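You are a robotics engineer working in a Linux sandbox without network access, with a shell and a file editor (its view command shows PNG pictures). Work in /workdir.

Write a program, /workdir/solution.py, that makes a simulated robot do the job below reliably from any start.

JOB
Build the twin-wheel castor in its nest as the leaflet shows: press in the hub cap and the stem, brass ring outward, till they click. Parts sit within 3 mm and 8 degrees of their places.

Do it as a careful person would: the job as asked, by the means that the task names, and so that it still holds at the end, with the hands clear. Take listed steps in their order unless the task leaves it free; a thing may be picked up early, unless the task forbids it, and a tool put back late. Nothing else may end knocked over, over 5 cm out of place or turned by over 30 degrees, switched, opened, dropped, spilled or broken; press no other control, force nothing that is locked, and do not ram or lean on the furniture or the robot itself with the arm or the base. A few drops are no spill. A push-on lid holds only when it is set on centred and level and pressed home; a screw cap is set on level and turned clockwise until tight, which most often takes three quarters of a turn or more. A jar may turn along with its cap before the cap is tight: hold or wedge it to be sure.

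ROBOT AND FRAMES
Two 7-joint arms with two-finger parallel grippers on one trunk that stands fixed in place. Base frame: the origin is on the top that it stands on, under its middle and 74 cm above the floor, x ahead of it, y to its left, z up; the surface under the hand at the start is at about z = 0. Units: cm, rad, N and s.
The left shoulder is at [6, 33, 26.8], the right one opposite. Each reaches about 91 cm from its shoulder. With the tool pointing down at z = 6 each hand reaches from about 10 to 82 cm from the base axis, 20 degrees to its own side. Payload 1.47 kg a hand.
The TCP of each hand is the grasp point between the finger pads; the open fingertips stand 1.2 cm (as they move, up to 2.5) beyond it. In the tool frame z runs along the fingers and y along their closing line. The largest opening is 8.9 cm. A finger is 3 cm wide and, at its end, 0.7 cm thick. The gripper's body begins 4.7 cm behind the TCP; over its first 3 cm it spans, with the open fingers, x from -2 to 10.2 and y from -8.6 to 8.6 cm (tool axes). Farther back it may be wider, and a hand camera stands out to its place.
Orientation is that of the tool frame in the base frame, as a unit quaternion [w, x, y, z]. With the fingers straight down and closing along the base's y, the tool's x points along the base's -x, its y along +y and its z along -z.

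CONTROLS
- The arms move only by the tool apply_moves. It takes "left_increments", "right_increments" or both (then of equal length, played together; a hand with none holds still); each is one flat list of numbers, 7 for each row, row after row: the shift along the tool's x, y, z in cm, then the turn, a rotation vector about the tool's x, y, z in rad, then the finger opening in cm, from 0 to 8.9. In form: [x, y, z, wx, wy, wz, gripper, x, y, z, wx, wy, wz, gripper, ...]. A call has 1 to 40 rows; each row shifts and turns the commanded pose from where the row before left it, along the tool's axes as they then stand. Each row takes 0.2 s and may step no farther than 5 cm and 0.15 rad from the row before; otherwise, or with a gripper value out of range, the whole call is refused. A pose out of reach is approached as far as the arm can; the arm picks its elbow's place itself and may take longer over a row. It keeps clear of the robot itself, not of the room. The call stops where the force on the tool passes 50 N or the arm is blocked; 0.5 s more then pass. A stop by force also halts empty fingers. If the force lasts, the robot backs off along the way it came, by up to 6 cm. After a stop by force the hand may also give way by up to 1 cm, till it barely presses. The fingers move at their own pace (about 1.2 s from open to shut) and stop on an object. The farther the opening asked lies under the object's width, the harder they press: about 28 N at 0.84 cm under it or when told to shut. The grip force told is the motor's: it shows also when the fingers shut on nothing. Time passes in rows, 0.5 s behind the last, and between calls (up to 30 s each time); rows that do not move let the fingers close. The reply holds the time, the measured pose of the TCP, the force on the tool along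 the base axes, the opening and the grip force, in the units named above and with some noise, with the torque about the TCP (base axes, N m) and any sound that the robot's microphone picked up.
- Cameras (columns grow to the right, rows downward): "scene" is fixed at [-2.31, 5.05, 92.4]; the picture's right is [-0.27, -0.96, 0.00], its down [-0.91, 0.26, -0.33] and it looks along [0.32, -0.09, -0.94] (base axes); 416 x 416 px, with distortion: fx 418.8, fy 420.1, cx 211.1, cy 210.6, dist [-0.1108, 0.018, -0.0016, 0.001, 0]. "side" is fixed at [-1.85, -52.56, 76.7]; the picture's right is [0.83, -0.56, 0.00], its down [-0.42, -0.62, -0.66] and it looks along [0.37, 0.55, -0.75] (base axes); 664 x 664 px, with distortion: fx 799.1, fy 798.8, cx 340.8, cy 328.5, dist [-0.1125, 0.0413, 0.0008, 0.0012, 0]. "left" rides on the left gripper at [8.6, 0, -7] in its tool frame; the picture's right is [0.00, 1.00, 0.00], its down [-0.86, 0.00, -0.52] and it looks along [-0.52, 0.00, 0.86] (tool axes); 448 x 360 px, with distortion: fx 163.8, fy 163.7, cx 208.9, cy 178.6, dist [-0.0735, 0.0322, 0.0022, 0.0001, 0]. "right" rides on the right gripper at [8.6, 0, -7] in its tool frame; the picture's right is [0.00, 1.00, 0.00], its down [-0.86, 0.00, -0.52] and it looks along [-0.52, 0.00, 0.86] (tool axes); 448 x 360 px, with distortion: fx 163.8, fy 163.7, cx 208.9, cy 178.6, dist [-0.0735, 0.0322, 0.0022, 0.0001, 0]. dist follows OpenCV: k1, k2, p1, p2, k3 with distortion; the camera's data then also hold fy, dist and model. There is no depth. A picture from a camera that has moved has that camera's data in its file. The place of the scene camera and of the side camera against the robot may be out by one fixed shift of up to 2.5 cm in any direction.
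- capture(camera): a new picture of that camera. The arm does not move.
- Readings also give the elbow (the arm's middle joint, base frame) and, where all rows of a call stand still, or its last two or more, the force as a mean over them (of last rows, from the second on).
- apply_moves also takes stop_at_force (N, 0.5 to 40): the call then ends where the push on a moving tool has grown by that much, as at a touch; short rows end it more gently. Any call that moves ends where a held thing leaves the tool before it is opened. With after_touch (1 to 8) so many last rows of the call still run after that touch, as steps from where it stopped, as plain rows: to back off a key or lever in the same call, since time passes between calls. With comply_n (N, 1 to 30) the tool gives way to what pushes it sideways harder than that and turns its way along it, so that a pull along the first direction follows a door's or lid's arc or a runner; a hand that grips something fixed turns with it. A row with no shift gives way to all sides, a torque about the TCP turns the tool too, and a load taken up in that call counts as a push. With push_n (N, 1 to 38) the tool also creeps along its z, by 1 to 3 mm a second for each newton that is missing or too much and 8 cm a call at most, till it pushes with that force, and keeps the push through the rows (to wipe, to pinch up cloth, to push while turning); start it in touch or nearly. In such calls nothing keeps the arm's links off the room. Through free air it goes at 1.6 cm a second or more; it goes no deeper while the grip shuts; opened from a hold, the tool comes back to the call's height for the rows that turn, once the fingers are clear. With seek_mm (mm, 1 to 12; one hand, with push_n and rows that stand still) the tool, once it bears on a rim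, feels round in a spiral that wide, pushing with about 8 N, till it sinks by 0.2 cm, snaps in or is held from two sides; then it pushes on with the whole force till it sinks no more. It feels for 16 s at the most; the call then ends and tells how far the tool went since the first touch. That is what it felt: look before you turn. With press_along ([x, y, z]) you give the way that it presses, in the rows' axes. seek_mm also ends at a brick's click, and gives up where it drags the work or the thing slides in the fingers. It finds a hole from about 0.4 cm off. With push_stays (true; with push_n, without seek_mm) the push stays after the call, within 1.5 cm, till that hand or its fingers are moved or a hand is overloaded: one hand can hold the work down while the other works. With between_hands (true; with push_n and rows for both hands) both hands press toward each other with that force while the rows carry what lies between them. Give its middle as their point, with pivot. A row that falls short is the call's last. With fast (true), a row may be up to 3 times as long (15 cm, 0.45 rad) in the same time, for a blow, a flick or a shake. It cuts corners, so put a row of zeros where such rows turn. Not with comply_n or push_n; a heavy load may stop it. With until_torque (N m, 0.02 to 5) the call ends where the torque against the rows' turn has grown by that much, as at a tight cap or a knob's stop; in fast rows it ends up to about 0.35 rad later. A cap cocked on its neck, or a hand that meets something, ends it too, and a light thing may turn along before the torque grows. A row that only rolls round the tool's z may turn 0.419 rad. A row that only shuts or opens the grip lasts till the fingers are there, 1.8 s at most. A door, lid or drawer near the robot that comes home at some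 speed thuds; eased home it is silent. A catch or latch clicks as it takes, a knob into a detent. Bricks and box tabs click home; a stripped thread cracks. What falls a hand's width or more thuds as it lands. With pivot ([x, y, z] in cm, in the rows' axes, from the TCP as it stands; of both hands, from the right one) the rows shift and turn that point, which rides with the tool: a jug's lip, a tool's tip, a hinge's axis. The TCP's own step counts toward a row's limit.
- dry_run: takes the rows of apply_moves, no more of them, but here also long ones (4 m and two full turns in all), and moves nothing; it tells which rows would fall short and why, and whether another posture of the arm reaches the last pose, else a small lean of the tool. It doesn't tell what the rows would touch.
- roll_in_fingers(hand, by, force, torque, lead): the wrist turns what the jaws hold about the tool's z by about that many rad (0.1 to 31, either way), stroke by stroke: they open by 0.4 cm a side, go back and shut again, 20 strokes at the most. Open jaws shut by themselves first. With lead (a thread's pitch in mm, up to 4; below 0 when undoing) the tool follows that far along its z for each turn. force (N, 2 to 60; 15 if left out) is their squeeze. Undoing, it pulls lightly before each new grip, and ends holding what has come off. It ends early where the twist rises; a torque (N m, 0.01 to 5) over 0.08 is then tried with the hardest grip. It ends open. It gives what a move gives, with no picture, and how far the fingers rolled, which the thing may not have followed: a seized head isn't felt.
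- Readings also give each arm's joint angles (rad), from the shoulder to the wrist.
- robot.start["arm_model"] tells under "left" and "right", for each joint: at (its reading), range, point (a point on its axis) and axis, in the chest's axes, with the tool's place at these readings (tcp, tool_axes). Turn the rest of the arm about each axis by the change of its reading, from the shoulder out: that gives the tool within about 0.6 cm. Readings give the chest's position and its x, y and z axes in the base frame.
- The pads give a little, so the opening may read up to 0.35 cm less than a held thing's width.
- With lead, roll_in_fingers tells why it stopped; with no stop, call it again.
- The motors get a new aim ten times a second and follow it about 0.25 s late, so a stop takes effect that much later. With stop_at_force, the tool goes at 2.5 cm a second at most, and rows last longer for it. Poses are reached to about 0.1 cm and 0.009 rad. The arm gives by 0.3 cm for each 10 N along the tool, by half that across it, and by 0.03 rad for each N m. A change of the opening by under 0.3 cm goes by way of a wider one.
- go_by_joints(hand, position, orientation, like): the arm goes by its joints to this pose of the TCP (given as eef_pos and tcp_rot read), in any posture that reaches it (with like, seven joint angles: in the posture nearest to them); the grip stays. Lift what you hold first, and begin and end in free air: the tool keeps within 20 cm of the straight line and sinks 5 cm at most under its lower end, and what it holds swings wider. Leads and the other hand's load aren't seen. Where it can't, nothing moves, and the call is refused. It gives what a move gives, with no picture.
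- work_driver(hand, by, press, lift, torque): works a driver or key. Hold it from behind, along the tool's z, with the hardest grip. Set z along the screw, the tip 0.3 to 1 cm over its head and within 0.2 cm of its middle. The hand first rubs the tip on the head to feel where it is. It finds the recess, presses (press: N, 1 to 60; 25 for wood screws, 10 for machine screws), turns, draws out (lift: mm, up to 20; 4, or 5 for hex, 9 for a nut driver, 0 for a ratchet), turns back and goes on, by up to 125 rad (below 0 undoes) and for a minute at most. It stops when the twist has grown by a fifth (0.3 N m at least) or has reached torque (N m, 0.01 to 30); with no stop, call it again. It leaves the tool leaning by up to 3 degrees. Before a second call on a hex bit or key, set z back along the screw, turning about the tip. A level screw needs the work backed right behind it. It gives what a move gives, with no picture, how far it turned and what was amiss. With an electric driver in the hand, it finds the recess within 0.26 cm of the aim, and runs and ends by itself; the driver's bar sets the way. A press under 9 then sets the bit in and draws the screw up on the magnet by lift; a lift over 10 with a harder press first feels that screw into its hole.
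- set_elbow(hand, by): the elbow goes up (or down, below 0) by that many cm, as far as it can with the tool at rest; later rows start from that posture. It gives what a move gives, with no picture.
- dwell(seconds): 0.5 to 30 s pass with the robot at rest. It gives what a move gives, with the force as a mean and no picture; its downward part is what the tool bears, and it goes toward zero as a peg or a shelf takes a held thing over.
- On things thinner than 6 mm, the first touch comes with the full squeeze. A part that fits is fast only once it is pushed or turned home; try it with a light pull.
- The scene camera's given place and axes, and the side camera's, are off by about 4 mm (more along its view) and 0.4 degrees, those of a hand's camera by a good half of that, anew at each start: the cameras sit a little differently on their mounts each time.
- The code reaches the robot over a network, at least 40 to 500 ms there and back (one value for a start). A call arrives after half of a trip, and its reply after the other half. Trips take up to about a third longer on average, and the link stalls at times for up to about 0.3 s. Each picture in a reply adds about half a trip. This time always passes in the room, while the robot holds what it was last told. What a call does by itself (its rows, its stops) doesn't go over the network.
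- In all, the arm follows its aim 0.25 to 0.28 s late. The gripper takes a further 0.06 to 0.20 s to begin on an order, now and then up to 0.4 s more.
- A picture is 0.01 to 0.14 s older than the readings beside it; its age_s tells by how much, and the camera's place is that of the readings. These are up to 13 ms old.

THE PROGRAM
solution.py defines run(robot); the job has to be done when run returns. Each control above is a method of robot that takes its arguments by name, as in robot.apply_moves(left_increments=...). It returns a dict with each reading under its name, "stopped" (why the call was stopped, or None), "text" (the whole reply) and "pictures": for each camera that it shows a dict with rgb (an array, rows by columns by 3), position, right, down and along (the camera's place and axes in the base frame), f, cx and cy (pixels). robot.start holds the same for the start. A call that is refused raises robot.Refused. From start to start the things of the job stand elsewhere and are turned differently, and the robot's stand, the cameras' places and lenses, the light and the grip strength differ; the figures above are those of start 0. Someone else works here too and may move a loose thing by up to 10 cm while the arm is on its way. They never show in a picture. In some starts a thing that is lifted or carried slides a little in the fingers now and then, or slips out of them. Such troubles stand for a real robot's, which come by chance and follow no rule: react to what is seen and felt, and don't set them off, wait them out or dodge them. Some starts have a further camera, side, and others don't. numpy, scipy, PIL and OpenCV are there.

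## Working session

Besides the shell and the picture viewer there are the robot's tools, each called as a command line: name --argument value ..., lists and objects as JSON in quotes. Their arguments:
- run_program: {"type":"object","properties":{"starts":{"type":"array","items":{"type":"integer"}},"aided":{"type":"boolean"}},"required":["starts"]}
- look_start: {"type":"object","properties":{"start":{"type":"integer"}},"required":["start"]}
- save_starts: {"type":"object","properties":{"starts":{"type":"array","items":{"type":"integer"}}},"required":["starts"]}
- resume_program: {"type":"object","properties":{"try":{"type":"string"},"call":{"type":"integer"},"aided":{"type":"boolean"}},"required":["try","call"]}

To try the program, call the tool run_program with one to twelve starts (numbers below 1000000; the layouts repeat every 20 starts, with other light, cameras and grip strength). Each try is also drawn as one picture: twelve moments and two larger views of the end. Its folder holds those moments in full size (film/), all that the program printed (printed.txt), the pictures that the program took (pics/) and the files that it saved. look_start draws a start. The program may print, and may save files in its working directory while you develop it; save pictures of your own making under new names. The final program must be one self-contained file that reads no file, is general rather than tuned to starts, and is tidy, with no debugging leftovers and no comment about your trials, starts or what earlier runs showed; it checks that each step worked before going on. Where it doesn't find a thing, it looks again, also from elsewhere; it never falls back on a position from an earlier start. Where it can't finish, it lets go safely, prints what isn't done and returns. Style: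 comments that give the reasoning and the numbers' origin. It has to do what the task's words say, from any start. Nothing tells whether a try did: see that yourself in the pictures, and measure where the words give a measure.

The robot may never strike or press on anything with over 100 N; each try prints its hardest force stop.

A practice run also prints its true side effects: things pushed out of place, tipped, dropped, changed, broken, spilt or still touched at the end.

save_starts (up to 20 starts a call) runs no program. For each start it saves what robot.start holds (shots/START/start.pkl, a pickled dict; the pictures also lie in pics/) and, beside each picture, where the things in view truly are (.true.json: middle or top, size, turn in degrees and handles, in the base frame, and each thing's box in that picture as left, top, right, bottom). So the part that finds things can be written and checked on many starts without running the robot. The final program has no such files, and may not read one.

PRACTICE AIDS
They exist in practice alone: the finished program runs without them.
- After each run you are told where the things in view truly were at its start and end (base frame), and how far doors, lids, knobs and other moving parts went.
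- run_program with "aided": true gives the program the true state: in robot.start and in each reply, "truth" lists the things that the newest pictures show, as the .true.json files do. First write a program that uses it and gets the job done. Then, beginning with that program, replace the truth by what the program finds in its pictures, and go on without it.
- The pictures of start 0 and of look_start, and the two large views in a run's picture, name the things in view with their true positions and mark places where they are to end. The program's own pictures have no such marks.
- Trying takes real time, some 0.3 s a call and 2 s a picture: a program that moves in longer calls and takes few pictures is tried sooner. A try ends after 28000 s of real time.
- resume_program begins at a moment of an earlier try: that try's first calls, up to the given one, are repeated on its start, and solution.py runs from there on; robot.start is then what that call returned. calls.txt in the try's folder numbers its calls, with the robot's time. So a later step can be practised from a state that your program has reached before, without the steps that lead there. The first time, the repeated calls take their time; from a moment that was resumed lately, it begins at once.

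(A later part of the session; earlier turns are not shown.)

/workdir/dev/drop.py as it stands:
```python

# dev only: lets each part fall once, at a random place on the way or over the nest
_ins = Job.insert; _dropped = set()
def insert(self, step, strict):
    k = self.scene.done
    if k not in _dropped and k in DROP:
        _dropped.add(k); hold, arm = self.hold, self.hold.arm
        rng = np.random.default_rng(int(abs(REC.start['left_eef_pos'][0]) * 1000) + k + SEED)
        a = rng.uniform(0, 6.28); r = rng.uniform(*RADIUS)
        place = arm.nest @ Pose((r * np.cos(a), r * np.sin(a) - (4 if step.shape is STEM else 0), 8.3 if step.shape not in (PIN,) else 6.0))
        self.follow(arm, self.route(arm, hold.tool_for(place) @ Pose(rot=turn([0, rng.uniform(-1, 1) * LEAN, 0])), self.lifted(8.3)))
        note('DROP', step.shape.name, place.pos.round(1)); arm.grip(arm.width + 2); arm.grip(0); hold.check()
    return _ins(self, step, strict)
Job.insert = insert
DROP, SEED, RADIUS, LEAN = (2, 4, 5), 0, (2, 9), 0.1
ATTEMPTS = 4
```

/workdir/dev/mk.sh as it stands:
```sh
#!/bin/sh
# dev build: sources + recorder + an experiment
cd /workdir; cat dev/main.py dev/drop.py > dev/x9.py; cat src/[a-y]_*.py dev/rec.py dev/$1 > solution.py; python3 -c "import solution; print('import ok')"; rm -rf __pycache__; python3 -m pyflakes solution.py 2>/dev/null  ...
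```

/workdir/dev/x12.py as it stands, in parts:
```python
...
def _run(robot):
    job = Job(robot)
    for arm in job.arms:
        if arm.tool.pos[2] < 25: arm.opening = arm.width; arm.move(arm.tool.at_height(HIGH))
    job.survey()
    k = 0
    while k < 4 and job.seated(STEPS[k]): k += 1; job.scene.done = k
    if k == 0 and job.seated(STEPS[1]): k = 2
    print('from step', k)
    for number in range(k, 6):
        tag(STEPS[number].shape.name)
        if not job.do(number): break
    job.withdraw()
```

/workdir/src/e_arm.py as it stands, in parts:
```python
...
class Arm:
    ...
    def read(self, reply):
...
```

```bash
cd /workdir; cat src/h_grasp.py; sed -n 1,270p src/i_job.py
```

```text
# ------------------------------------------------------------------- grasping

EVERY_WAY = np.radians(np.arange(0, 360, 15))
PAD_DEPTH = 0.45                                 # a grip's point lies this far behind the fingertips
LEAST_LEAN, MOST_LEAN = -0.6, 1.35               # beyond these the camera or the hand's back meets the table
# For parts in tight places; at -0.6 and at 1.1 all the hand stays behind the fingertips, off a wall.
ALL_LEANS = (0.0, -0.35, 0.35, LEAST_LEAN, 0.7, 0.95, 1.1)
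SHALLOWER = (0.0, 0.25, 0.45)                    # how much higher the fingers may take a part just to move it


class Plan(namedtuple("Plan", "arm tool opening grip")):
    """A way to take a part: the arm, the tool's pose, the opening on the way in and the Grip."""

    @property
    def outside(self):
        """Where the way in, along the fingers, begins: about 3 cm higher."""
        return self.tool @ Pose((0, 0, -3 - 4 * abs(self.tool.lean)))


def plans(scene, arms, part, grips, leans=(0.0, -0.35), lifts=(0.0,)):
    """Ways to take a part that keep the hand off everything else, best first.

    The grips are in the base frame.  Room round the fingers counts for a way; a lean other than the first,
    an off-centre or shallow hold, a long reach, a last joint near its stop and setbacks count against it.
    """
    obstacles = scene.obstacles(but=part)
    obstacles = obstacles[np.linalg.norm(obstacles - part.middle, axis=1) < 24]
    ranked = []
    for grip in grips:
        yaws = EVERY_WAY if grip.headings is None else set(grip.headings)
        for yaw, lean, shift, lift in product(yaws, leans, {0, grip.play, -grip.play}, lifts):
            tool = tool_pose(0, 0, 0, yaw, lean)
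            tool = tool.moved(grip.at - tool([shift, 0, finger_reach(grip.width) - PAD_DEPTH]))
            # The fingertips stay 0.12 cm off the table, just more than the arm may miss a pose by;
            # for that, the lower corner of a leaning finger may force the hand up a little further.
            lift = max(lift, 0.12 - height_of(tool, hand_boxes(grip.width)))
            if lift > max(lifts) + 0.3:
                continue
            tool = tool.moved(lift * UP)
            for slack in (1.0, 0.6, 0.35):
                opening = min(grip.width + 2 * slack, WIDEST)
                room = clearance(tool, hand_boxes(opening, grip.width), obstacles)
                for arm in arms:
                    roll = abs(arm.swing_to(tool)[1])
                    suits = grip.headings is None or grip.headings[arm.sign < 0] == yaw
                    if room > 0.15 and roll < 2.9 and suits and arm.has_room(tool):
                        merit = (min(room, 1.2) + slack - 3 * abs(lean - leans[0]) - 0.7 * abs(shift) - 3 * lift
                                 - 0.03 * np.linalg.norm(part.middle[:2] - arm.shoulder) - 0.03 * roll ** 3
                                 - arm.setbacks)
                        ranked.append((merit, (arm.side, round(yaw / 0.7), lean), Plan(arm, tool, opening, grip)))
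    # Of ways that the arm would reach alike, only the best is kept.
    best = {}
    for _, likeness, plan in sorted(ranked, key=lambda entry: -entry[0]):
        best.setdefault(likeness, plan)
    return list(best.values())


def placed(part, grip):
    """A grip of a part that lies flat, in the base frame."""
    headings = grip.headings and tuple(part.pose.yaw + heading for heading in grip.headings)
    return grip._replace(at=part.pose(grip.at), headings=headings)


def moving_grips(part):
    """All the grips of a part that lies flat, for either arm from either side."""
    grips = [placed(part, grip) for grip in [part.shape.grip] + part.shape.spare_grips]
    return grips + [grip._replace(headings=grip.headings[::-1]) for grip in grips if grip.headings]


def rough_grips(part, yaws):
    """Grips round the middle of a part in any pose, or along the pin's shank."""
    grips = []
    for yaw in yaws:
        across = np.array([-np.sin(yaw), np.cos(yaw), 0.0])
        if part.shape is PIN:
            grips += [Grip(part.pose([0, 0, z]), 2 * PIN_RADIUS, (yaw, yaw), 1.0) for z in (4.6, 3.0)]
        else:
            extent = (part.body - part.middle) @ across
            between = part.middle + across * (extent.max() + extent.min()) / 2
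            grips.append(Grip(between, np.ptp(extent), (yaw, yaw), 1.0))
    return grips


class Hold:
    """A part in the fingers: its pose in the tool frame."""

    def __init__(self, arm, part):
        self.arm, self.shape, self.width = arm, part.shape, arm.width
        self.pose = arm.tool.inv @ part.pose
        self.reference = None

    def measure(self, grip):
        """Refines the pose of a part just taken by its proper grip, and notes how it looks there."""
        arm, view, before = self.arm, self.arm.look(), self.place
        # The pads centre a part and square it up with the tool; a round one simply counts as squared.
        yaw = arm.tool.yaw - arm.sign * np.pi / 2
        seen = locate(view, self.shape, before(self.shape.middle), 0.5, yaws=[yaw])
        if self.shape is STEM and brassiness(view, seen.pose)[0] < 0:
            raise Trouble("the stem's brass ring isn't at the end in the fingers")
        # Along the pads, the mean of the look from above and this one is better than either.
        pose = arm.tool.inv @ Pose.flat(*(seen.pose.pos + before.pos)[:2] / 2, yaw)
        self.pose = pose.moved([0, -pose(grip.at)[1], 0])
        self.reference = self.sag_in(view, [0.0])[0]
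        note("took", self.shape.name, arm.side, "yaw", round(np.degrees(arm.tool.yaw)), "lean", round(arm.tool.lean, 2), "open", round(arm.opening, 1), "x", self.pose.pos[0].round(2), "near-far", ((seen.pose.pos - before.pos) @ arm.tool.rot)[:2].round(2), "q", round(seen.quality, 2), "w", self.width)  #DEV

    def tool_for(self, place):
        return place @ self.pose.inv

    @property
    def place(self):
        return self.arm.tool @ self.pose

    @property
    def boxes(self):
        """The hand's boxes and one round the part."""
        x, y, z = self.pose(self.shape.body).T
        return np.vstack([hand_boxes(self.width), (x.min(), x.max(), 0, abs(y).max(), z.max())])

    @property
    def lost(self):
        return self.arm.width < 0.25             # the pin's shank, less what the pads give, reads 0.45 at least

    def check(self):
        if abs(self.arm.width - self.width) > 0.3:
            self.arm.grip(0)                     # the fingers may still be closing
        if self.lost:
            raise Astray(f"the {self.shape.name} slipped out of the fingers")

    def sag_in(self, view, guesses):
        """How far the part has slid down between the pads, and how well that explains the picture."""
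        fits = [fit(view, self.shape, lambda sag: (view.tool @ self.pose).moved(-sag[0] * UP), [guess], [0.5])
                for guess in guesses]
        sag, agreement = max(fits, key=lambda result: result[1])
        return sag[0], agreement

    def sits_square(self):
        """Looks at the part again and allows for a slide; False if it has tipped or hangs by its edge."""
        sag, agreement = self.sag_in(self.arm.look(), np.arange(0, 1.3, 0.3))
        self.check()
        sag -= self.reference
        true_hold(self, "sag", round(sag, 2), round(agreement, 2), "w", self.arm.width)  #DEV
        square = agreement > 0.4 and sag < 0.6
        if square and sag > 0.15:                # less is within what a new background does to the fit
            self.pose = self.pose.moved(-sag * UP @ self.arm.tool.rot)
        return square


# -------------------------------------------------------------------- the job

HOVER = 11.0                                     # the fingertips then pass 1.3 cm over the finished castor
HIGH = 30.0                                      # they then pass over the leaflet
PARKED_JOINTS = [-0.1, -1.0, -0.6, 2.5, -0.5, 1.6, -1.9]         # elbow up and back, alike for both arms
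ATTEMPTS = 12                                    # at one step
TOUCH = 3.0                                      # N; the force readings scatter by about 1
CARRY = 3.0                                      # a part clears the others, and doesn't fall far if it slips


class Job:
    def __init__(self, robot):
        self.arms = [Arm(robot, "left"), Arm(robot, "right")]
        self.troubles = (Trouble, robot.Refused)
        self.scene = None
        self.working = None                      # the arm that is out over the table
        self.hold = None

    # ---- getting about

    def use(self, arm):
        """Gives an arm the table to itself."""
        if self.working not in (None, arm):
            self.park(self.working)
        self.working = arm

    def park(self, arm):
        """Takes an empty hand out to its side, and the arm back to a posture far from its joints' stops."""
        goal = tool_pose(22, 52 * arm.sign, HIGH, arm.sign * np.pi / 2)
        path = self.route(arm, goal)
        if path:
            arm.move(*path)
        if arm.miss(goal)[0] > 1.0:
            arm.move(arm.tool.at_height(HIGH))
        # A move by joints may sink by 5 cm and stray by 20, so it has to begin high up.
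        amiss = arm.miss(goal)[0] > 1.0 or np.abs(np.subtract(arm.joints, PARKED_JOINTS)).max() > 0.6
        if amiss and arm.tool.pos[2] > HIGH - 5:
            arm.go_by_joints(goal, PARKED_JOINTS)
        if arm.miss(goal)[0] > 3.0:
            raise Trouble(f"the {arm.side} hand can't be drawn back")
        self.working = None

    def limber(self):
        """Parks the working arm, which mends its posture, if that has drifted too far."""
        if self.working and self.working.twisted:
            self.park(self.working)

    def nearest_arm(self, spot):
        return min(self.arms, key=lambda arm: np.linalg.norm(arm.shoulder - spot[:2]))

    def route(self, arm, goal, floor=lambda pose: HOVER, then=()):
        """Poses up, across and down to a goal, at least floor(pose) high and 1 cm clear of everything.

        None if the arm can't follow them, or can't go on through the poses `then`.
        """
        self.use(arm)
        boxes = self.hold.boxes if self.hold else hand_boxes(max(arm.opening, arm.width), min(arm.opening, arm.width))
        obstacles = self.scene.obstacles()

        def least_height(pose):
            z = max(floor(pose), pose.pos[2] + 1.0 - height_of(pose, boxes))
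            while z < HIGH and clearance(pose.at_height(z), boxes, obstacles) < 1.0:
                z += 1.0
            return z

        def path_by(detour):
            poses = arm.across(goal, detour)
            heights = np.array([least_height(pose) for pose in poses])
            heights[[0, -1]] = np.maximum(heights[[0, -1]], (arm.tool.pos[2], goal.pos[2]))
            # Neighbouring poses count too, and the path goes up and down only once.
            heights = ndimage.maximum_filter1d(heights, 3)
            heights = np.minimum(np.maximum.accumulate(heights), np.maximum.accumulate(heights[::-1])[::-1])
            return [pose.at_height(z) for pose, z in zip(poses, heights)] + [goal]

        # A detour is worth a few cm of height.
        paths = sorted(map(path_by, (None, 0.0, 1.0)),
                       key=lambda path: max(pose.pos[2] for pose in path) + 0.4 * len(path))
        return next((path for path in paths if arm.manages(path + list(then))), None)

    def follow(self, arm, path):
        if path:
            arm.move(*path)
        arrived = path and not arm.stopped and arm.miss(path[-1])[0] < 1.0
        if self.hold:
            self.hold.check()
        if not arrived:
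            arm.setbacks += 1
            raise Trouble(f"the {arm.side} hand can't get where it has to go")

    def travel(self, arm, goal):
        self.follow(arm, self.route(arm, goal))

    def back_off(self, arm, lift):
        """Lifts a hand that is close by the robot's own body, which overhangs, only so far, and draws it away."""
        body = np.vstack(ROBOT)
        if clearance(arm.tool, self.hold.boxes if self.hold else hand_boxes(arm.width), body) < 1.5:
            nearest = body[np.linalg.norm(body - arm.tool.pos, axis=1).argmin()]
            lifted = arm.tool.moved(lift * UP)
            arm.move(lifted, lifted.moved(4.0 * unit((arm.tool.pos - nearest) * [1, 1, 0])), step=0.4, guard=6)

    def rise(self, arm):
        self.back_off(arm, 2.5)
        arm.move(arm.tool.at_height(max(HOVER + 1, arm.tool.pos[2])))

    # ---- looking

    def views_from(self, arm, poses):
        """Pictures from those of the poses that the hand can take up."""
        arm.opening, obstacles = WIDEST, self.scene.obstacles()
        for pose in poses:
            self.limber()
            path = clearance(pose, hand_boxes(WIDEST), obstacles) > 0.8 and self.route(arm, pose)
            if path:
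                self.follow(arm, path)
                yield arm.look()

    def views_round(self, spot, sides):
        """A close picture of a spot for each turn of the hand, from further off where there's no room above it."""
        arm = self.nearest_arm(spot)
        inward = unit(np.array([30, 8 * arm.sign]) - spot[:2])
        for side in sides:
            places = [spot[:2] + off * inward for off in (0, 4, 8, 12)]
            yield from islice(self.views_from(arm, [tool_pose(*place, max(HOVER + 1, spot[2] + 8),
                                                              arm.easy_heading(place) + side) for place in places]), 1)

    def survey(self):
        """Finds the nest, the leaflet and the parts from above the leaflet's top."""
        # Side by side, the two wide-angle cameras see all the table; the later poses are for second looks.
        for x, y, yaw in ((27, 19, 0.0), (20, 12, 0.0), (30, 24, 0.5), (30, 14, 1.2)):
            for arm in self.arms[::-1]:
                arm.opening, goal = 2.0, tool_pose(x, 2 + y * arm.sign, HIGH - 1, yaw * arm.sign)
                arm.move(*[pose.at_height(max(HIGH, pose.pos[2])) for pose in arm.across(goal)], goal)
            views = [arm.look() for arm in self.arms]
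            nest = max(filter(None, map(find_nest, views)), key=lambda sighting: sighting.quality, default=None)
            leaflet = nest and nest.quality > LEAST_QUALITY[PLATE] and find_leaflet(views, nest.pose)
            if leaflet:
                break
        else:
            raise Trouble("the nest and the leaflet aren't to be found")
        self.scene = Scene(nest.pose, leaflet)
        for view in views:
            self.scene.update(view)
        self.park(self.arms[0])
        self.arms = [arm for arm in self.arms[::-1] if self.calibrate(arm)]
        if not self.arms:
            raise Trouble("the screws of the nest's plate can't be made out")

    def calibrate(self, arm):
        """Looks at the plate from four sides and two heights; tells whether the views agree."""
        for first in (0.35, 0.0, 0.7):
            middle = self.scene.nest(PLATE.middle)[:2]
            poses = [tool_pose(*middle, z, arm.sign * (first + quarter * np.pi / 2))
                     for quarter, z in ((0, 17), (0, 10), (1, 10), (2, 17), (2, 10), (3, 10))]
            mount, nest, agreeing = calibrate(list(self.views_from(arm, poses)), self.scene.nest)
            note("calibrated", arm.side, nest.pos[:2].round(2), round(nest.yaw, 4), agreeing)  #DEV
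            if agreeing >= 10:                   # of 24; that is twice what the nine unknowns need
                arm.mount, arm.nest, self.scene.nest = mount, nest, nest
                return True
        return False

    def inspect(self, shape, spot):
        """The pose of a part that may lie any way up, from four looks round a spot."""
        views = list(self.views_round(spot, (-2.2, -0.75, 0.75, 2.2)))
        if len(views) < 2:
            return None
        # A round part may have rolled on a little.
        near = [seen for seen in colour_spots(views, shape, self.scene) if np.linalg.norm((seen - spot)[:2]) < 6]
        part = any_pose(views, shape, min(near, key=lambda seen: np.linalg.norm(seen - spot), default=spot), self.scene)
        true_stray(part, len(views))  #DEV
        # Wheel and fork have one colour; a poor fit of the one may be the other.
        other = {WHEEL: FORK, FORK: WHEEL}.get(shape)
        if other and 0.2 < part.quality < 0.55 and any_pose(views, other, part.middle, self.scene).cover > part.cover:
            return None
        return part if part.quality > 0.2 and self.scene.may_lie(*part.middle) else None

    def search(self, shape):
        """Looks for a part from one place after another, on the table and on the nest."""
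        x, y = self.scene.nest.pos[:2]
        # A place: x, y, z, and how far the hand is turned from its easy heading.
        for places in ([(x, y, 20, -1.5), (x, y, 20, 1.5), (28, y + 16, HIGH, 0), (28, y - 16, HIGH, 0)],
                       [(30, 32, HIGH, 1.5), (38, 20, HIGH, -1.5), (38, -14, HIGH, 1.5), (30, -30, HIGH, -1.5)],
                       [(x, y, 14, -2.4), (x, y, 14, 0), (x, y, 14, 2.4), (20, 0, 22, 0)]):
            views = []
            for arm in sorted(self.arms, key=lambda arm: arm is not self.working):
                views += self.views_from(arm, [tool_pose(*place, arm.easy_heading(place) + side)
                                               for *place, side in places if self.nearest_arm(place) is arm])
            for view in views:
                self.scene.update(view)
            later = self.scene.later_parts()
            spots = [part.middle for part in self.scene.sightings(shape) if part not in later][:1]
            spots += colour_spots(views, shape, self.scene) if views else []
            note("spots", np.round(spots, 1).tolist())  #DEV
            for _ in range(min(len(spots), 3)):
                part = spots and self.inspect(shape, spots[0])
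                if part:
                    return part
                spots = [spot for spot in spots if np.linalg.norm((spot - spots[0])[:2]) > 4]
        raise Astray(f"the {shape.name} isn't to be found")

    # ---- taking a part and setting it down

    def reachable(self, candidates):
        """The first of some plans that its arm can carry out."""
        for plan in candidates:
            plan.arm.opening = plan.opening
            if self.route(plan.arm, plan.outside, then=[plan.tool, plan.outside, plan.outside.moved(6.0 * UP)]):
                return plan
        return None

    def take(self, part, plan, tolerance):
        """Feels its way down round a part and grips it; the opening must come within `tolerance` of its width."""
        arm = plan.arm
        arm.opening = plan.opening
        self.travel(arm, plan.outside)
        arm.grip(plan.opening)
        arm.settle(plan.outside, 0.12)
        self.scene.forget(part)
        arm.move(plan.tool, step=0.3, guard=5)
        if not arm.stopped:
            arm.settle(plan.tool, 0.1)
        elif arm.miss(plan.tool)[0] > 0.4:       # any nearer, it is the table that a fingertip has touched
            raise Trouble(f"the fingers met something beside the {part.shape.name}")
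        arm.grip(0)
        if arm.width < 0.5 or abs(arm.width - plan.grip.width) > tolerance:
            raise Trouble(f"the fingers shut at {arm.width} cm, not on the {part.shape.name}")
        self.hold = Hold(arm, part)

    def let_go(self, by=1.2):
        arm, self.hold = self.hold.arm, None
        arm.grip(arm.width + by)
        self.rise(arm)

    def lifted(self, height):
        """The floor for a route that keeps the held part's lowest point at a height."""
        return lambda pose: pose.pos[2] + height - pose(self.hold.pose(self.hold.shape.body))[:, 2].min()

    def set_down(self, pitch=0.0, turned=None):
        """Sets the held part on a free spot of the table, pitched by that much, and returns the spot.

        For a part that is still to be righted, `turned` is the tool's heading less the one needed for that.
        """
        stays_fallen, turned = turned is not None, turned or 0.0
        hold, arm = self.hold, self.hold.arm
        obstacles = self.scene.obstacles()
        sides = sorted((0, 0.6, -0.6, 1.2, -1.2, 1.9, -1.9, 2.5, -2.5), key=lambda side: abs(wrap(side - turned)))

        def ways():
            for spot, side in product(self.scene.free_spots(hold.place.pos), sides[:7]):
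                tool = tool_pose(0, 0, 0, arm.easy_heading(spot) + side, arm.tool.lean + pitch)
                tool = tool.moved(spot - (tool @ hold.pose)(hold.shape.middle))
                tool = tool.at_height(self.lifted(-0.3)(tool))
                tool = tool.moved(max(0.15 - height_of(tool, hand_boxes(hold.width)), 0) * UP)
                upright = tool_pose(*tool.pos[:2], HOVER + 3, tool.yaw)
                righting = tool_pose(*spot[:2], 3.0, tool.yaw - turned, LEAST_LEAN if stays_fallen else 0.0)
                # The wrist's links, 25 cm behind the TCP, reach out 12 cm.
                if (np.linalg.norm(spot[:2] - arm.shoulder) < 55 and arm.has_room(tool)
                        and np.linalg.norm(obstacles - tool([0, 0, -25]), axis=1).min() > 13
                        and all(clearance(pose, hand_boxes(WIDEST), obstacles) > 1.0
                                for pose in (tool, upright, righting))):
                    yield spot, tool, upright

        for spot, tool, upright in islice(ways(), 30):
            path = self.route(arm, tool.moved(CARRY * UP), self.lifted(CARRY),
                              then=[tool, tool.at_height(HOVER + 1), upright])
            if path:
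                break
        else:
            raise Trouble(f"there is no room to set the {hold.shape.name} down")
```

```bash
cd /workdir; sed -n 270,530p src/i_job.py; head -c 300 solution.py; tail -5 solution.py
```

```text
            raise Trouble(f"there is no room to set the {hold.shape.name} down")
        self.follow(arm, path)
        arm.move(tool, step=0.15, guard=TOUCH)
        note("set down", spot.round(), "lean", round(arm.tool.lean, 2), "z", arm.tool.pos[2], "low", hold.place(hold.shape.body)[:, 2].min().round(2), bool(arm.stopped))  #DEV
        self.let_go(by=3.0)
        arm.move(upright)
        return spot + hold.shape.middle[2] * UP

    def move_away(self, part, plan, pitch=0.0, turned=None):
        """Lifts a part out of wherever it lies and sets it on the open table."""
        note("move away", part.shape.name, plan.arm.side, "lean", round(plan.tool.lean, 2), "pitch", round(pitch, 2), "w", round(plan.grip.width, 1))  #DEV
        self.take(part, plan, tolerance=WIDEST)
        arm = plan.arm
        self.back_off(arm, 0.3)
        arm.move(arm.tool.moved(2.0 * UP), step=0.3, guard=6)
        if arm.stopped and not self.hold.lost:
            self.let_go()
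            raise Astray(f"the {part.shape.name} is caught on something")
        return self.set_down(pitch, turned)

    def turn_up(self, part):
        """Pitches a fallen part towards its right way up, or else moves it to where there is room for that."""
        shape, (tilt, heading) = part.shape, part.tilt
        any_way = heading + EVERY_WAY[::2]
        # A pin topples from a small tilt; the other parts fall back flat from 50 degrees.
        if tilt > (0.25 if shape is PIN else 0.9):
            # The cap would stay on its rim even after the largest pitch, so it is set on it gently.
            pitch = min(tilt - 0.1, np.pi / 2 if shape is CAP else MOST_LEAN - LEAST_LEAN)
            yaws = any_way if shape is STEM or (tilt > ON_ITS_BACK and shape is not FORK) else [heading]
            leans = [lean for lean in LEAST_LEAN + np.array([0, 0.15, 0.3]) if lean + pitch < MOST_LEAN + 0.01]
            plan = self.reachable(plans(self.scene, self.arms, part, rough_grips(part, yaws), leans))
            if plan:
                return self.move_away(part, plan, pitch)
        for yaws in ([heading, heading + np.pi], any_way):
            grips = rough_grips(part, yaws)
            plan = self.reachable(plans(self.scene, self.arms, part, grips, ALL_LEANS, SHALLOWER))
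            if plan:
                return self.move_away(part, plan, turned=plan.tool.yaw - heading)
        raise Astray(f"there is no room to take the fallen {shape.name}")

    def retrieve(self, shape):
        """Finds a part that has fallen or is missing, and leaves it right way up on the table."""
        part = self.search(shape)
        for _ in range(6):
            later = self.scene.later_parts()
            self.scene.loose = [other for other in self.scene.loose if other in later or
                                (other.shape is not shape and not other.overlaps(part))] + [part]
            self.limber()
            if self.scene.lies_flat(part):
                return part
            part = self.inspect(shape, self.turn_up(part)) or self.search(shape)
        raise Astray(f"the {shape.name} won't lie right way up")

    def make_room(self, part):
        """Moves a part that can't be taken by its proper grip, or else one of its neighbours; tells whether it did."""
        for other in sorted(self.scene.loose, key=lambda other: np.linalg.norm(other.middle - part.middle)):
            if np.linalg.norm(other.middle - part.middle) > 9:
                break
            for grips in (moving_grips(other), rough_grips(other, EVERY_WAY)):
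                plan = self.reachable(plans(self.scene, self.arms, other, grips, ALL_LEANS, SHALLOWER))
                if plan:
                    self.move_away(other, plan)
                    return True
        return False

    def fetch(self, part):
        """Looks at a part from just above and takes it by its proper grip."""
        shape = part.shape

        def proper(arms):
            return self.reachable(plans(self.scene, arms, part, [placed(part, shape.grip)]))

        plan = proper(self.arms)
        if plan:
            self.travel(plan.arm, plan.tool.at_height(HOVER))
            view = plan.arm.look()
        else:
            view = next(self.views_round(part.middle, (1.5, -1.5, 0)), None)
        self.scene.forget(part)
        seen = view and [new for new in self.scene.update(view) if new.shape is shape and new.overlaps(part)]
        if not seen:
            raise Trouble(f"the {shape.name} isn't where it was seen")
        part = seen[0]
        plan = proper([self.working]) or proper(self.arms)
        if not plan:
            made = self.make_room(part)
            raise Trouble(f"room had to be made to take the {shape.name}" if made else
                          f"there is no room to take the {shape.name}")
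        self.take(part, plan, tolerance=0.3)
        self.hold.measure(shape.grip)

    # ---- putting it in

    def bring(self, step, place, strict):
        """Carries the held part low over the table, then up and over the work."""
        hold, arm = self.hold, self.hold.arm

        def near(pose):
            return np.linalg.norm(((pose @ hold.pose).pos - arm.nest.pos)[:2]) < 9

        def floor(pose):
            return self.lifted(PIN_TIP + 1.6 if near(pose) and step.shape not in (PIN, STEM) else CARRY)(pose)

        if step.shape not in (PIN, STEM):
            # A flat part that has slid would hang low enough to knock the pin over.
            path = self.route(arm, hold.tool_for(place), floor)
            self.follow(arm, path and path[:max(1, [near(pose) for pose in path].index(True))])
            if not hold.sits_square() and strict:
                raise Astray(f"the {step.shape.name} has slid in the fingers")
        self.follow(arm, self.route(arm, hold.tool_for(place), floor))

    def insert(self, step, strict):
        """Moves the held part in till it rests on its seat or is ready to be pressed home.

        Poses are reached to about 0.1 cm, which is more than the pocket and the cradle
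        allow.  So a part that lands on a rim is lifted off it and tried again a little aside.
        """
        hold, arm = self.hold, self.hold.arm
        across = np.array([(1.0, 0.0, 0.0), np.cross(step.way, (1.0, 0.0, 0.0))])

        def at(short, aside=(0, 0)):
            return arm.nest @ step.seat.moved(aside @ across - short * step.way)

        outside = at(step.entry + 1.3)
        self.bring(step, outside.moved(1.5 * UP) if step.shape in (PIN, STEM) else outside, strict)
        arm.move(hold.tool_for(outside), hold.tool_for(at(step.entry + 0.35)), step=0.3, guard=TOUCH)
        if not arm.stopped:
            arm.settle(hold.tool_for(at(step.entry + 0.35)), 0.07)
        for hop in range(1, 11):
            # A sunflower spiral covers the 0.15 cm round the seat evenly.
            aside = 0.05 * np.sqrt(hop - 1) * np.array([np.cos(2.4 * hop), np.sin(2.4 * hop)])
            if hop > 1:
                arm.move(hold.tool_for(at(short + 0.25, aside)), step=0.3)
            arm.move(hold.tool_for(at(0.5 if step.shape is STEM else -0.3, aside)), step=0.1, guard=TOUCH)
            note("hop", hop - 1, ((arm.nest.inv @ hold.place).pos - step.seat.pos).round(2), arm.force, bool(arm.stopped))  #DEV
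            hold.check()
            short = (step.seat.pos - (arm.nest.inv @ hold.place).pos) @ step.way
            if short < step.slack:
                break
        # A part that has slid down in the fingers is home up to 1.2 cm early; the next check tells.
        # One that sinks past its seat has nothing under it.
        if not (-0.2 < short < 1.2 or arm.clicked):
            arm.move(hold.tool_for(at(max(short, step.entry) + 1.3)), step=0.3)
            raise Astray(f"the {step.shape.name} came to rest {abs(short):.1f} cm off its seat")

    def press(self, step):
        """Pushes on in small steps till the part clicks, which takes about 10 N; then takes the load off."""
        arm = self.hold.arm
        way, start = arm.nest.rot @ step.way, arm.tool
        for _ in range(16):
            arm.play([[*(0.06 * way) @ arm.tool.rot, 0, 0, 0, arm.opening]] * 2)
            push = -arm.force @ way
            if "snap" in arm.text: note("snap at", round(push, 1), ((arm.nest.inv @ self.hold.place).pos).round(2))  #DEV
            # It ends firmly home, or else before the part would slide in the 28 N grip.
            if push > (12 if arm.clicked else 25) or arm.stopped:
                break
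        if not arm.clicked:
            arm.move(start.moved(-(step.entry + 1.0) * way), step=0.3)
            raise Astray(f"the {step.shape.name} didn't click")
        # The arm gives by 0.03 cm for each N.
        arm.play([[*(-0.03 * max(push, 0) * way) @ arm.tool.rot, 0, 0, 0, arm.opening]])
        arm.aim = arm.tool

    def seated(self, step):
        """Whether a picture from one of three sides of the nest shows the step's part in its seat."""
        arm = self.working if self.working in self.arms else self.arms[0]
        seat = arm.nest @ step.seat
        poses = [tool_pose(*seat.pos[:2], HOVER + 1, arm.sign * (np.pi / 2 + side)) for side in (0.0, 1.2, -1.2)]
        return any(in_seat(view, step.shape, seat) for view in self.views_from(arm, poses))

    def build(self, step, part, strict):
        """One attempt at a step; unless strict, a part that looks askew in the fingers is tried all the same."""
        self.fetch(part)
        self.hold.arm.clicked = False
        self.insert(step, strict)
        if step.clicks:
            self.press(step)
        self.let_go()
        if not step.clicks and not self.seated(step):
            raise Astray(f"the {step.shape.name} isn't in its seat")

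    # ---- step by step

    def empty_hand(self):
        """Sets down what the hand still holds, draws it back and looks at what lies about it."""
        if self.hold and not self.hold.lost:
            self.set_down()
        self.hold, arm = None, self.working
        if arm:
            arm.grip(max(arm.width + 0.6, 2.0))
            self.rise(arm)
            self.scene.update(arm.look())

    def do(self, number, astray=False):
        """Carries out a step, with fresh attempts after each trouble; tells whether it is done."""
        step, scene = STEPS[number], self.scene
        for arm in self.arms:
            arm.setbacks = 0
        for attempt in range(ATTEMPTS):
            scene.done = number
            try:
                if attempt:
                    self.empty_hand()
                self.limber()
                if astray and not step.clicks and self.seated(step):
                    break
                known = [] if astray else scene.sightings(step.shape)
                part = known[0] if known else self.retrieve(step.shape)
                # A falling part may have upset the one before it.
                if astray and number and not STEPS[number - 1].clicks and not self.seated(STEPS[number - 1]):
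                    if not self.do(number - 1, astray=True):
                        return False
                self.build(step, part, strict=attempt < 3)
                break
            except self.troubles as trouble:
                print(f"Step {number + 1}: {trouble}.")
                note("TROUBLE", trouble)  #DEV
                astray = isinstance(trouble, Astray) or attempt >= 3
        else:
            return False
        scene.done = number + 1
        return True

    def withdraw(self):
        """Leaves the hands empty and clear of the work."""
        try:
            if self.hold:
                self.empty_hand()
        except self.troubles:
            # With no room elsewhere, the part is lowered onto whatever is under it.
            if self.hold:
                arm = self.hold.arm
                arm.move(arm.tool.at_height(self.lifted(0.0)(arm.tool)), step=0.3, guard=TOUCH)
                self.let_go()
        if self.working:
            self.park(self.working)


def run(robot):
    job = Job(robot)
    try:
        job.survey()
        for number in range(len(STEPS)):
            tag(STEPS[number].shape.name)  #DEV
            if not job.do(number):
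                break
    except Exception as trouble:                 # whatever it is, the hands must still let go safely
        print(f"Stopped: {trouble}.")
        note(_tb.format_exc())  #DEV
    try:
        job.withdraw()
    except job.troubles as trouble:
        print(f"While drawing back: {trouble}.")
    missing = [step.shape.name for step in STEPS[job.scene.done if job.scene else 0:]]
    print(f"Not put in: {', '.join(missing)}." if missing else "The castor is built.")
"""Builds the twin-wheel castor in its nest, in the leaflet's order:
axle pin, wheel, fork, wheel, hub cap, stem.

Units are cm, rad and N.  Everything is found with the two hand cameras.  The
nest's plate serves as the pattern on which each camera's mount is calibrated;
the parts are located by fit    print('from step', k)
    for number in range(k, 6):
        tag(STEPS[number].shape.name)
        if not job.do(number): break
    job.withdraw()
```

resume_program --try "037_start47" --call 190

```text
start 47: the program ran to its end; ended at 704 s after 266 calls; force stops 0; side effects: none; picture: runs/041_start47/film.png
truly, at the start (base frame, cm): axle pin middle [18.6, 10.9, 3.0], turned 27.0 degrees; tyred wheel middle [23.6, 17.8, 0.8], turned 47.0 degrees; tyred wheel middle [22.2, -14.4, 0.8], turned 36.0 degrees; castor fork middle [19.2, 31.0, 0.9], turned 111.0 degrees; hub cap middle [11.6, 11.9, 0.6], turned -65.0 degrees; castor stem middle [27.6, -2.2, 0.7], turned 1.0 degrees; leaflet middle [50.0, -3.0, 13.3], turned -72.0 degrees
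truly, at the end (base frame, cm): axle pin middle [28.0, 7.1, 3.7], turned -21.0 degrees; tyred wheel middle [28.0, 7.0, 2.0], turned -1.0 degrees; tyred wheel middle [28.0, 7.1, 5.3], turned 78.0 degrees; castor fork middle [28.5, 5.8, 3.6], turned 95.0 degrees; hub cap middle [28.0, 7.1, 6.7], turned -98.0 degrees; castor stem middle [29.7, 2.4, 3.6], turned -1.0 degrees
from step 2
Step 3: room had to be made to take the fork.
```

resume_program --try "027_start19" --call 221

```text
start 19: the program ran to its end; ended at 338 s after 2 calls; force stops 0; side effects: none; picture: runs/042_start19/film.png
truly, at the start (base frame, cm): axle pin middle [16.9, 29.6, 3.0], turned 43.0 degrees; tyred wheel middle [20.5, 6.7, 0.8], turned 31.0 degrees; tyred wheel middle [11.3, 0.2, 0.8], turned -128.0 degrees; castor fork middle [28.6, 21.9, 0.9], turned 158.0 degrees; hub cap middle [13.1, 17.9, 0.6], turned -132.0 degrees; castor stem middle [27.9, -3.2, 0.7], turned -14.0 degrees; leaflet middle [47.2, 2.5, 13.3], turned -95.0 degrees
truly, at the end (base frame, cm): axle pin middle [28.0, 7.0, 3.7], turned -5.0 degrees; tyred wheel middle [28.0, 7.0, 2.0], turned -58.0 degrees; tyred wheel middle [5.6, -6.8, 0.8], turned -135.0 degrees; castor fork middle [28.5, 5.7, 3.7], turned 131.0 degrees; hub cap middle [13.1, 17.9, 0.6], turned -132.0 degrees; castor stem middle [27.9, -3.2, 0.7], turned -14.0 degrees; leaflet middle [47.2, 2.5, 13.3], turned -95.0 degrees
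in move
    self.play(self.rows(goals, step), **({"stop_at_force": guard} if guard else {}))
    ~~~~~~~~~^^^^^^^^^^^^^^^^^^^^^^^^^^^^^^^^^^^^^^^^^^^^^^^^^^^^^^^^^^^^^^^^^^^^^^^
  File "solution.py", line 902, in play
    self.read(self.robot.apply_moves(**{f"{self.side}_increments": numbers}, **options))
              ~~~~~~~~~~~~~~~~~~~~~~^^^^^^^^^^^^^^^^^^^^^^^^^^^^^^^^^^^^^^^^^^^^^^^^^^^
  File "solution.py", line 1858, in call
    r = fn(**kw); s.n += 1
    return self._answer()
           ~~~~~~~~~~~~^^
Refused: 8.92 is not a number from 0 to 8.9
```

```bash
cd /workdir; sed -i 's/arm.opening = arm.width; arm.move/arm.opening = min(arm.width, 8.9); arm.move/' dev/x12.py; dev/mk.sh x12.py; grep -n "opening *=" src/*.py; sed -n 215,230p runs/027_start19/calls.txt | cut -c1-200
```

```text
import ok
src/c_view.py:61:        self.tool, self.opening = tool, opening
src/e_arm.py:91:        self.opening = float(np.clip(opening, 0, WIDEST))
src/h_grasp.py:43:                opening = min(grip.width + 2 * slack, WIDEST)
src/i_job.py:207:            plan.arm.opening = plan.opening
src/i_job.py:215:        arm.opening = plan.opening
215 328.5 s apply_moves
216 331.3 s apply_moves
217 333.5 s apply_moves
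218 335.3 s apply_moves
219 336.4 s apply_moves
220 337.5 s dwell
221 337.6 s capture
222 338.9 s dry_run
223 344.1 s apply_moves
224 345.1 s dwell
225 345.2 s capture
226 345.7 s dry_run
227 351.5 s apply_moves
228 352.5 s dwell
229 352.6 s capture
230 353.0 s dry_run
```

resume_program --try "027_start19" --call 221

```text
start 19: the program ran to its end; ended at 2086 s after 940 calls; force stops 0; side effects: none; picture: runs/043_start19/film.png
truly, at the start (base frame, cm): axle pin middle [16.9, 29.6, 3.0], turned 43.0 degrees; tyred wheel middle [20.5, 6.7, 0.8], turned 31.0 degrees; tyred wheel middle [11.3, 0.2, 0.8], turned -128.0 degrees; castor fork middle [28.6, 21.9, 0.9], turned 158.0 degrees; hub cap middle [13.1, 17.9, 0.6], turned -132.0 degrees; castor stem middle [27.9, -3.2, 0.7], turned -14.0 degrees; leaflet middle [47.2, 2.5, 13.3], turned -95.0 degrees
truly, at the end (base frame, cm): axle pin middle [28.0, 7.0, 3.7], turned -5.0 degrees; tyred wheel middle [28.0, 7.0, 2.0], turned -58.0 degrees; tyred wheel middle [5.6, -6.8, 0.8], turned -135.0 degrees; castor fork middle [28.5, 5.7, 3.7], turned 131.0 degrees; hub cap middle [13.1, 17.9, 0.6], turned -132.0 degrees; castor stem middle [27.9, -3.2, 0.7], turned -14.0 degrees
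from step 0
Step 1: the axle pin isn't to be found.
Step 1: the axle pin isn't to be found.
Step 1: the axle pin isn't to be found.
Step 1: the axle pin isn't to be found.
Step 1: the axle pin isn't to be found.
Step 1: the axle pin isn't to be found.
Step 1: the axle pin isn't to be found.
Step 1: the axle pin isn't to be found.
Step 1: the axle pin isn't to be found.
Step 1: the axle pin isn't to be found.
Step 1: the axle pin isn't to be found.
Step 1: the axle pin isn't to be found.
```

```bash
cd /workdir; python3 - <<'P'
s=open('dev/x12.py').read()
old=s[s.index("    k = 0\n"):s.index("    print('from step'")]
s=s.replace(old,"    k = 3; job.scene.done = 3\n")
open('dev/x12.py','w').write(s)
P
dev/mk.sh x12.py; cat runs/027_start19/printed.txt | tail -20
```

```text
import ok
Step 3: the fork isn't where it was seen.
Step 3: the fork isn't where it was seen.
Step 4: the fingers shut at 0.0 cm, not on the wheel.
Step 4: the wheel isn't to be found.
Step 4: the wheel isn't to be found.
Step 4: the wheel isn't to be found.
Step 4: the wheel isn't to be found.
Step 4: the wheel isn't to be found.
Step 4: the wheel isn't to be found.
Step 4: the wheel isn't to be found.
Not put in: wheel, hub cap, stem.
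```

resume_program --try "027_start19" --call 221

```text
start 19: the program ran to its end; ended at 692 s after 238 calls; force stops 0; side effects: none; picture: runs/044_start19/film.png
truly, at the start (base frame, cm): axle pin middle [16.9, 29.6, 3.0], turned 43.0 degrees; tyred wheel middle [20.5, 6.7, 0.8], turned 31.0 degrees; tyred wheel middle [11.3, 0.2, 0.8], turned -128.0 degrees; castor fork middle [28.6, 21.9, 0.9], turned 158.0 degrees; hub cap middle [13.1, 17.9, 0.6], turned -132.0 degrees; castor stem middle [27.9, -3.2, 0.7], turned -14.0 degrees; leaflet middle [47.2, 2.5, 13.3], turned -95.0 degrees
truly, at the end (base frame, cm): axle pin middle [28.0, 7.1, 3.7], turned -8.0 degrees; tyred wheel middle [27.9, 7.1, 2.0], turned -59.0 degrees; tyred wheel middle [27.9, 7.1, 5.3], turned -167.0 degrees; castor fork middle [28.4, 5.9, 3.6], turned 98.0 degrees; hub cap middle [28.0, 7.1, 6.7], turned -180.0 degrees; castor stem middle [29.7, 2.4, 3.6], turned 0.0 degrees
from step 3
```

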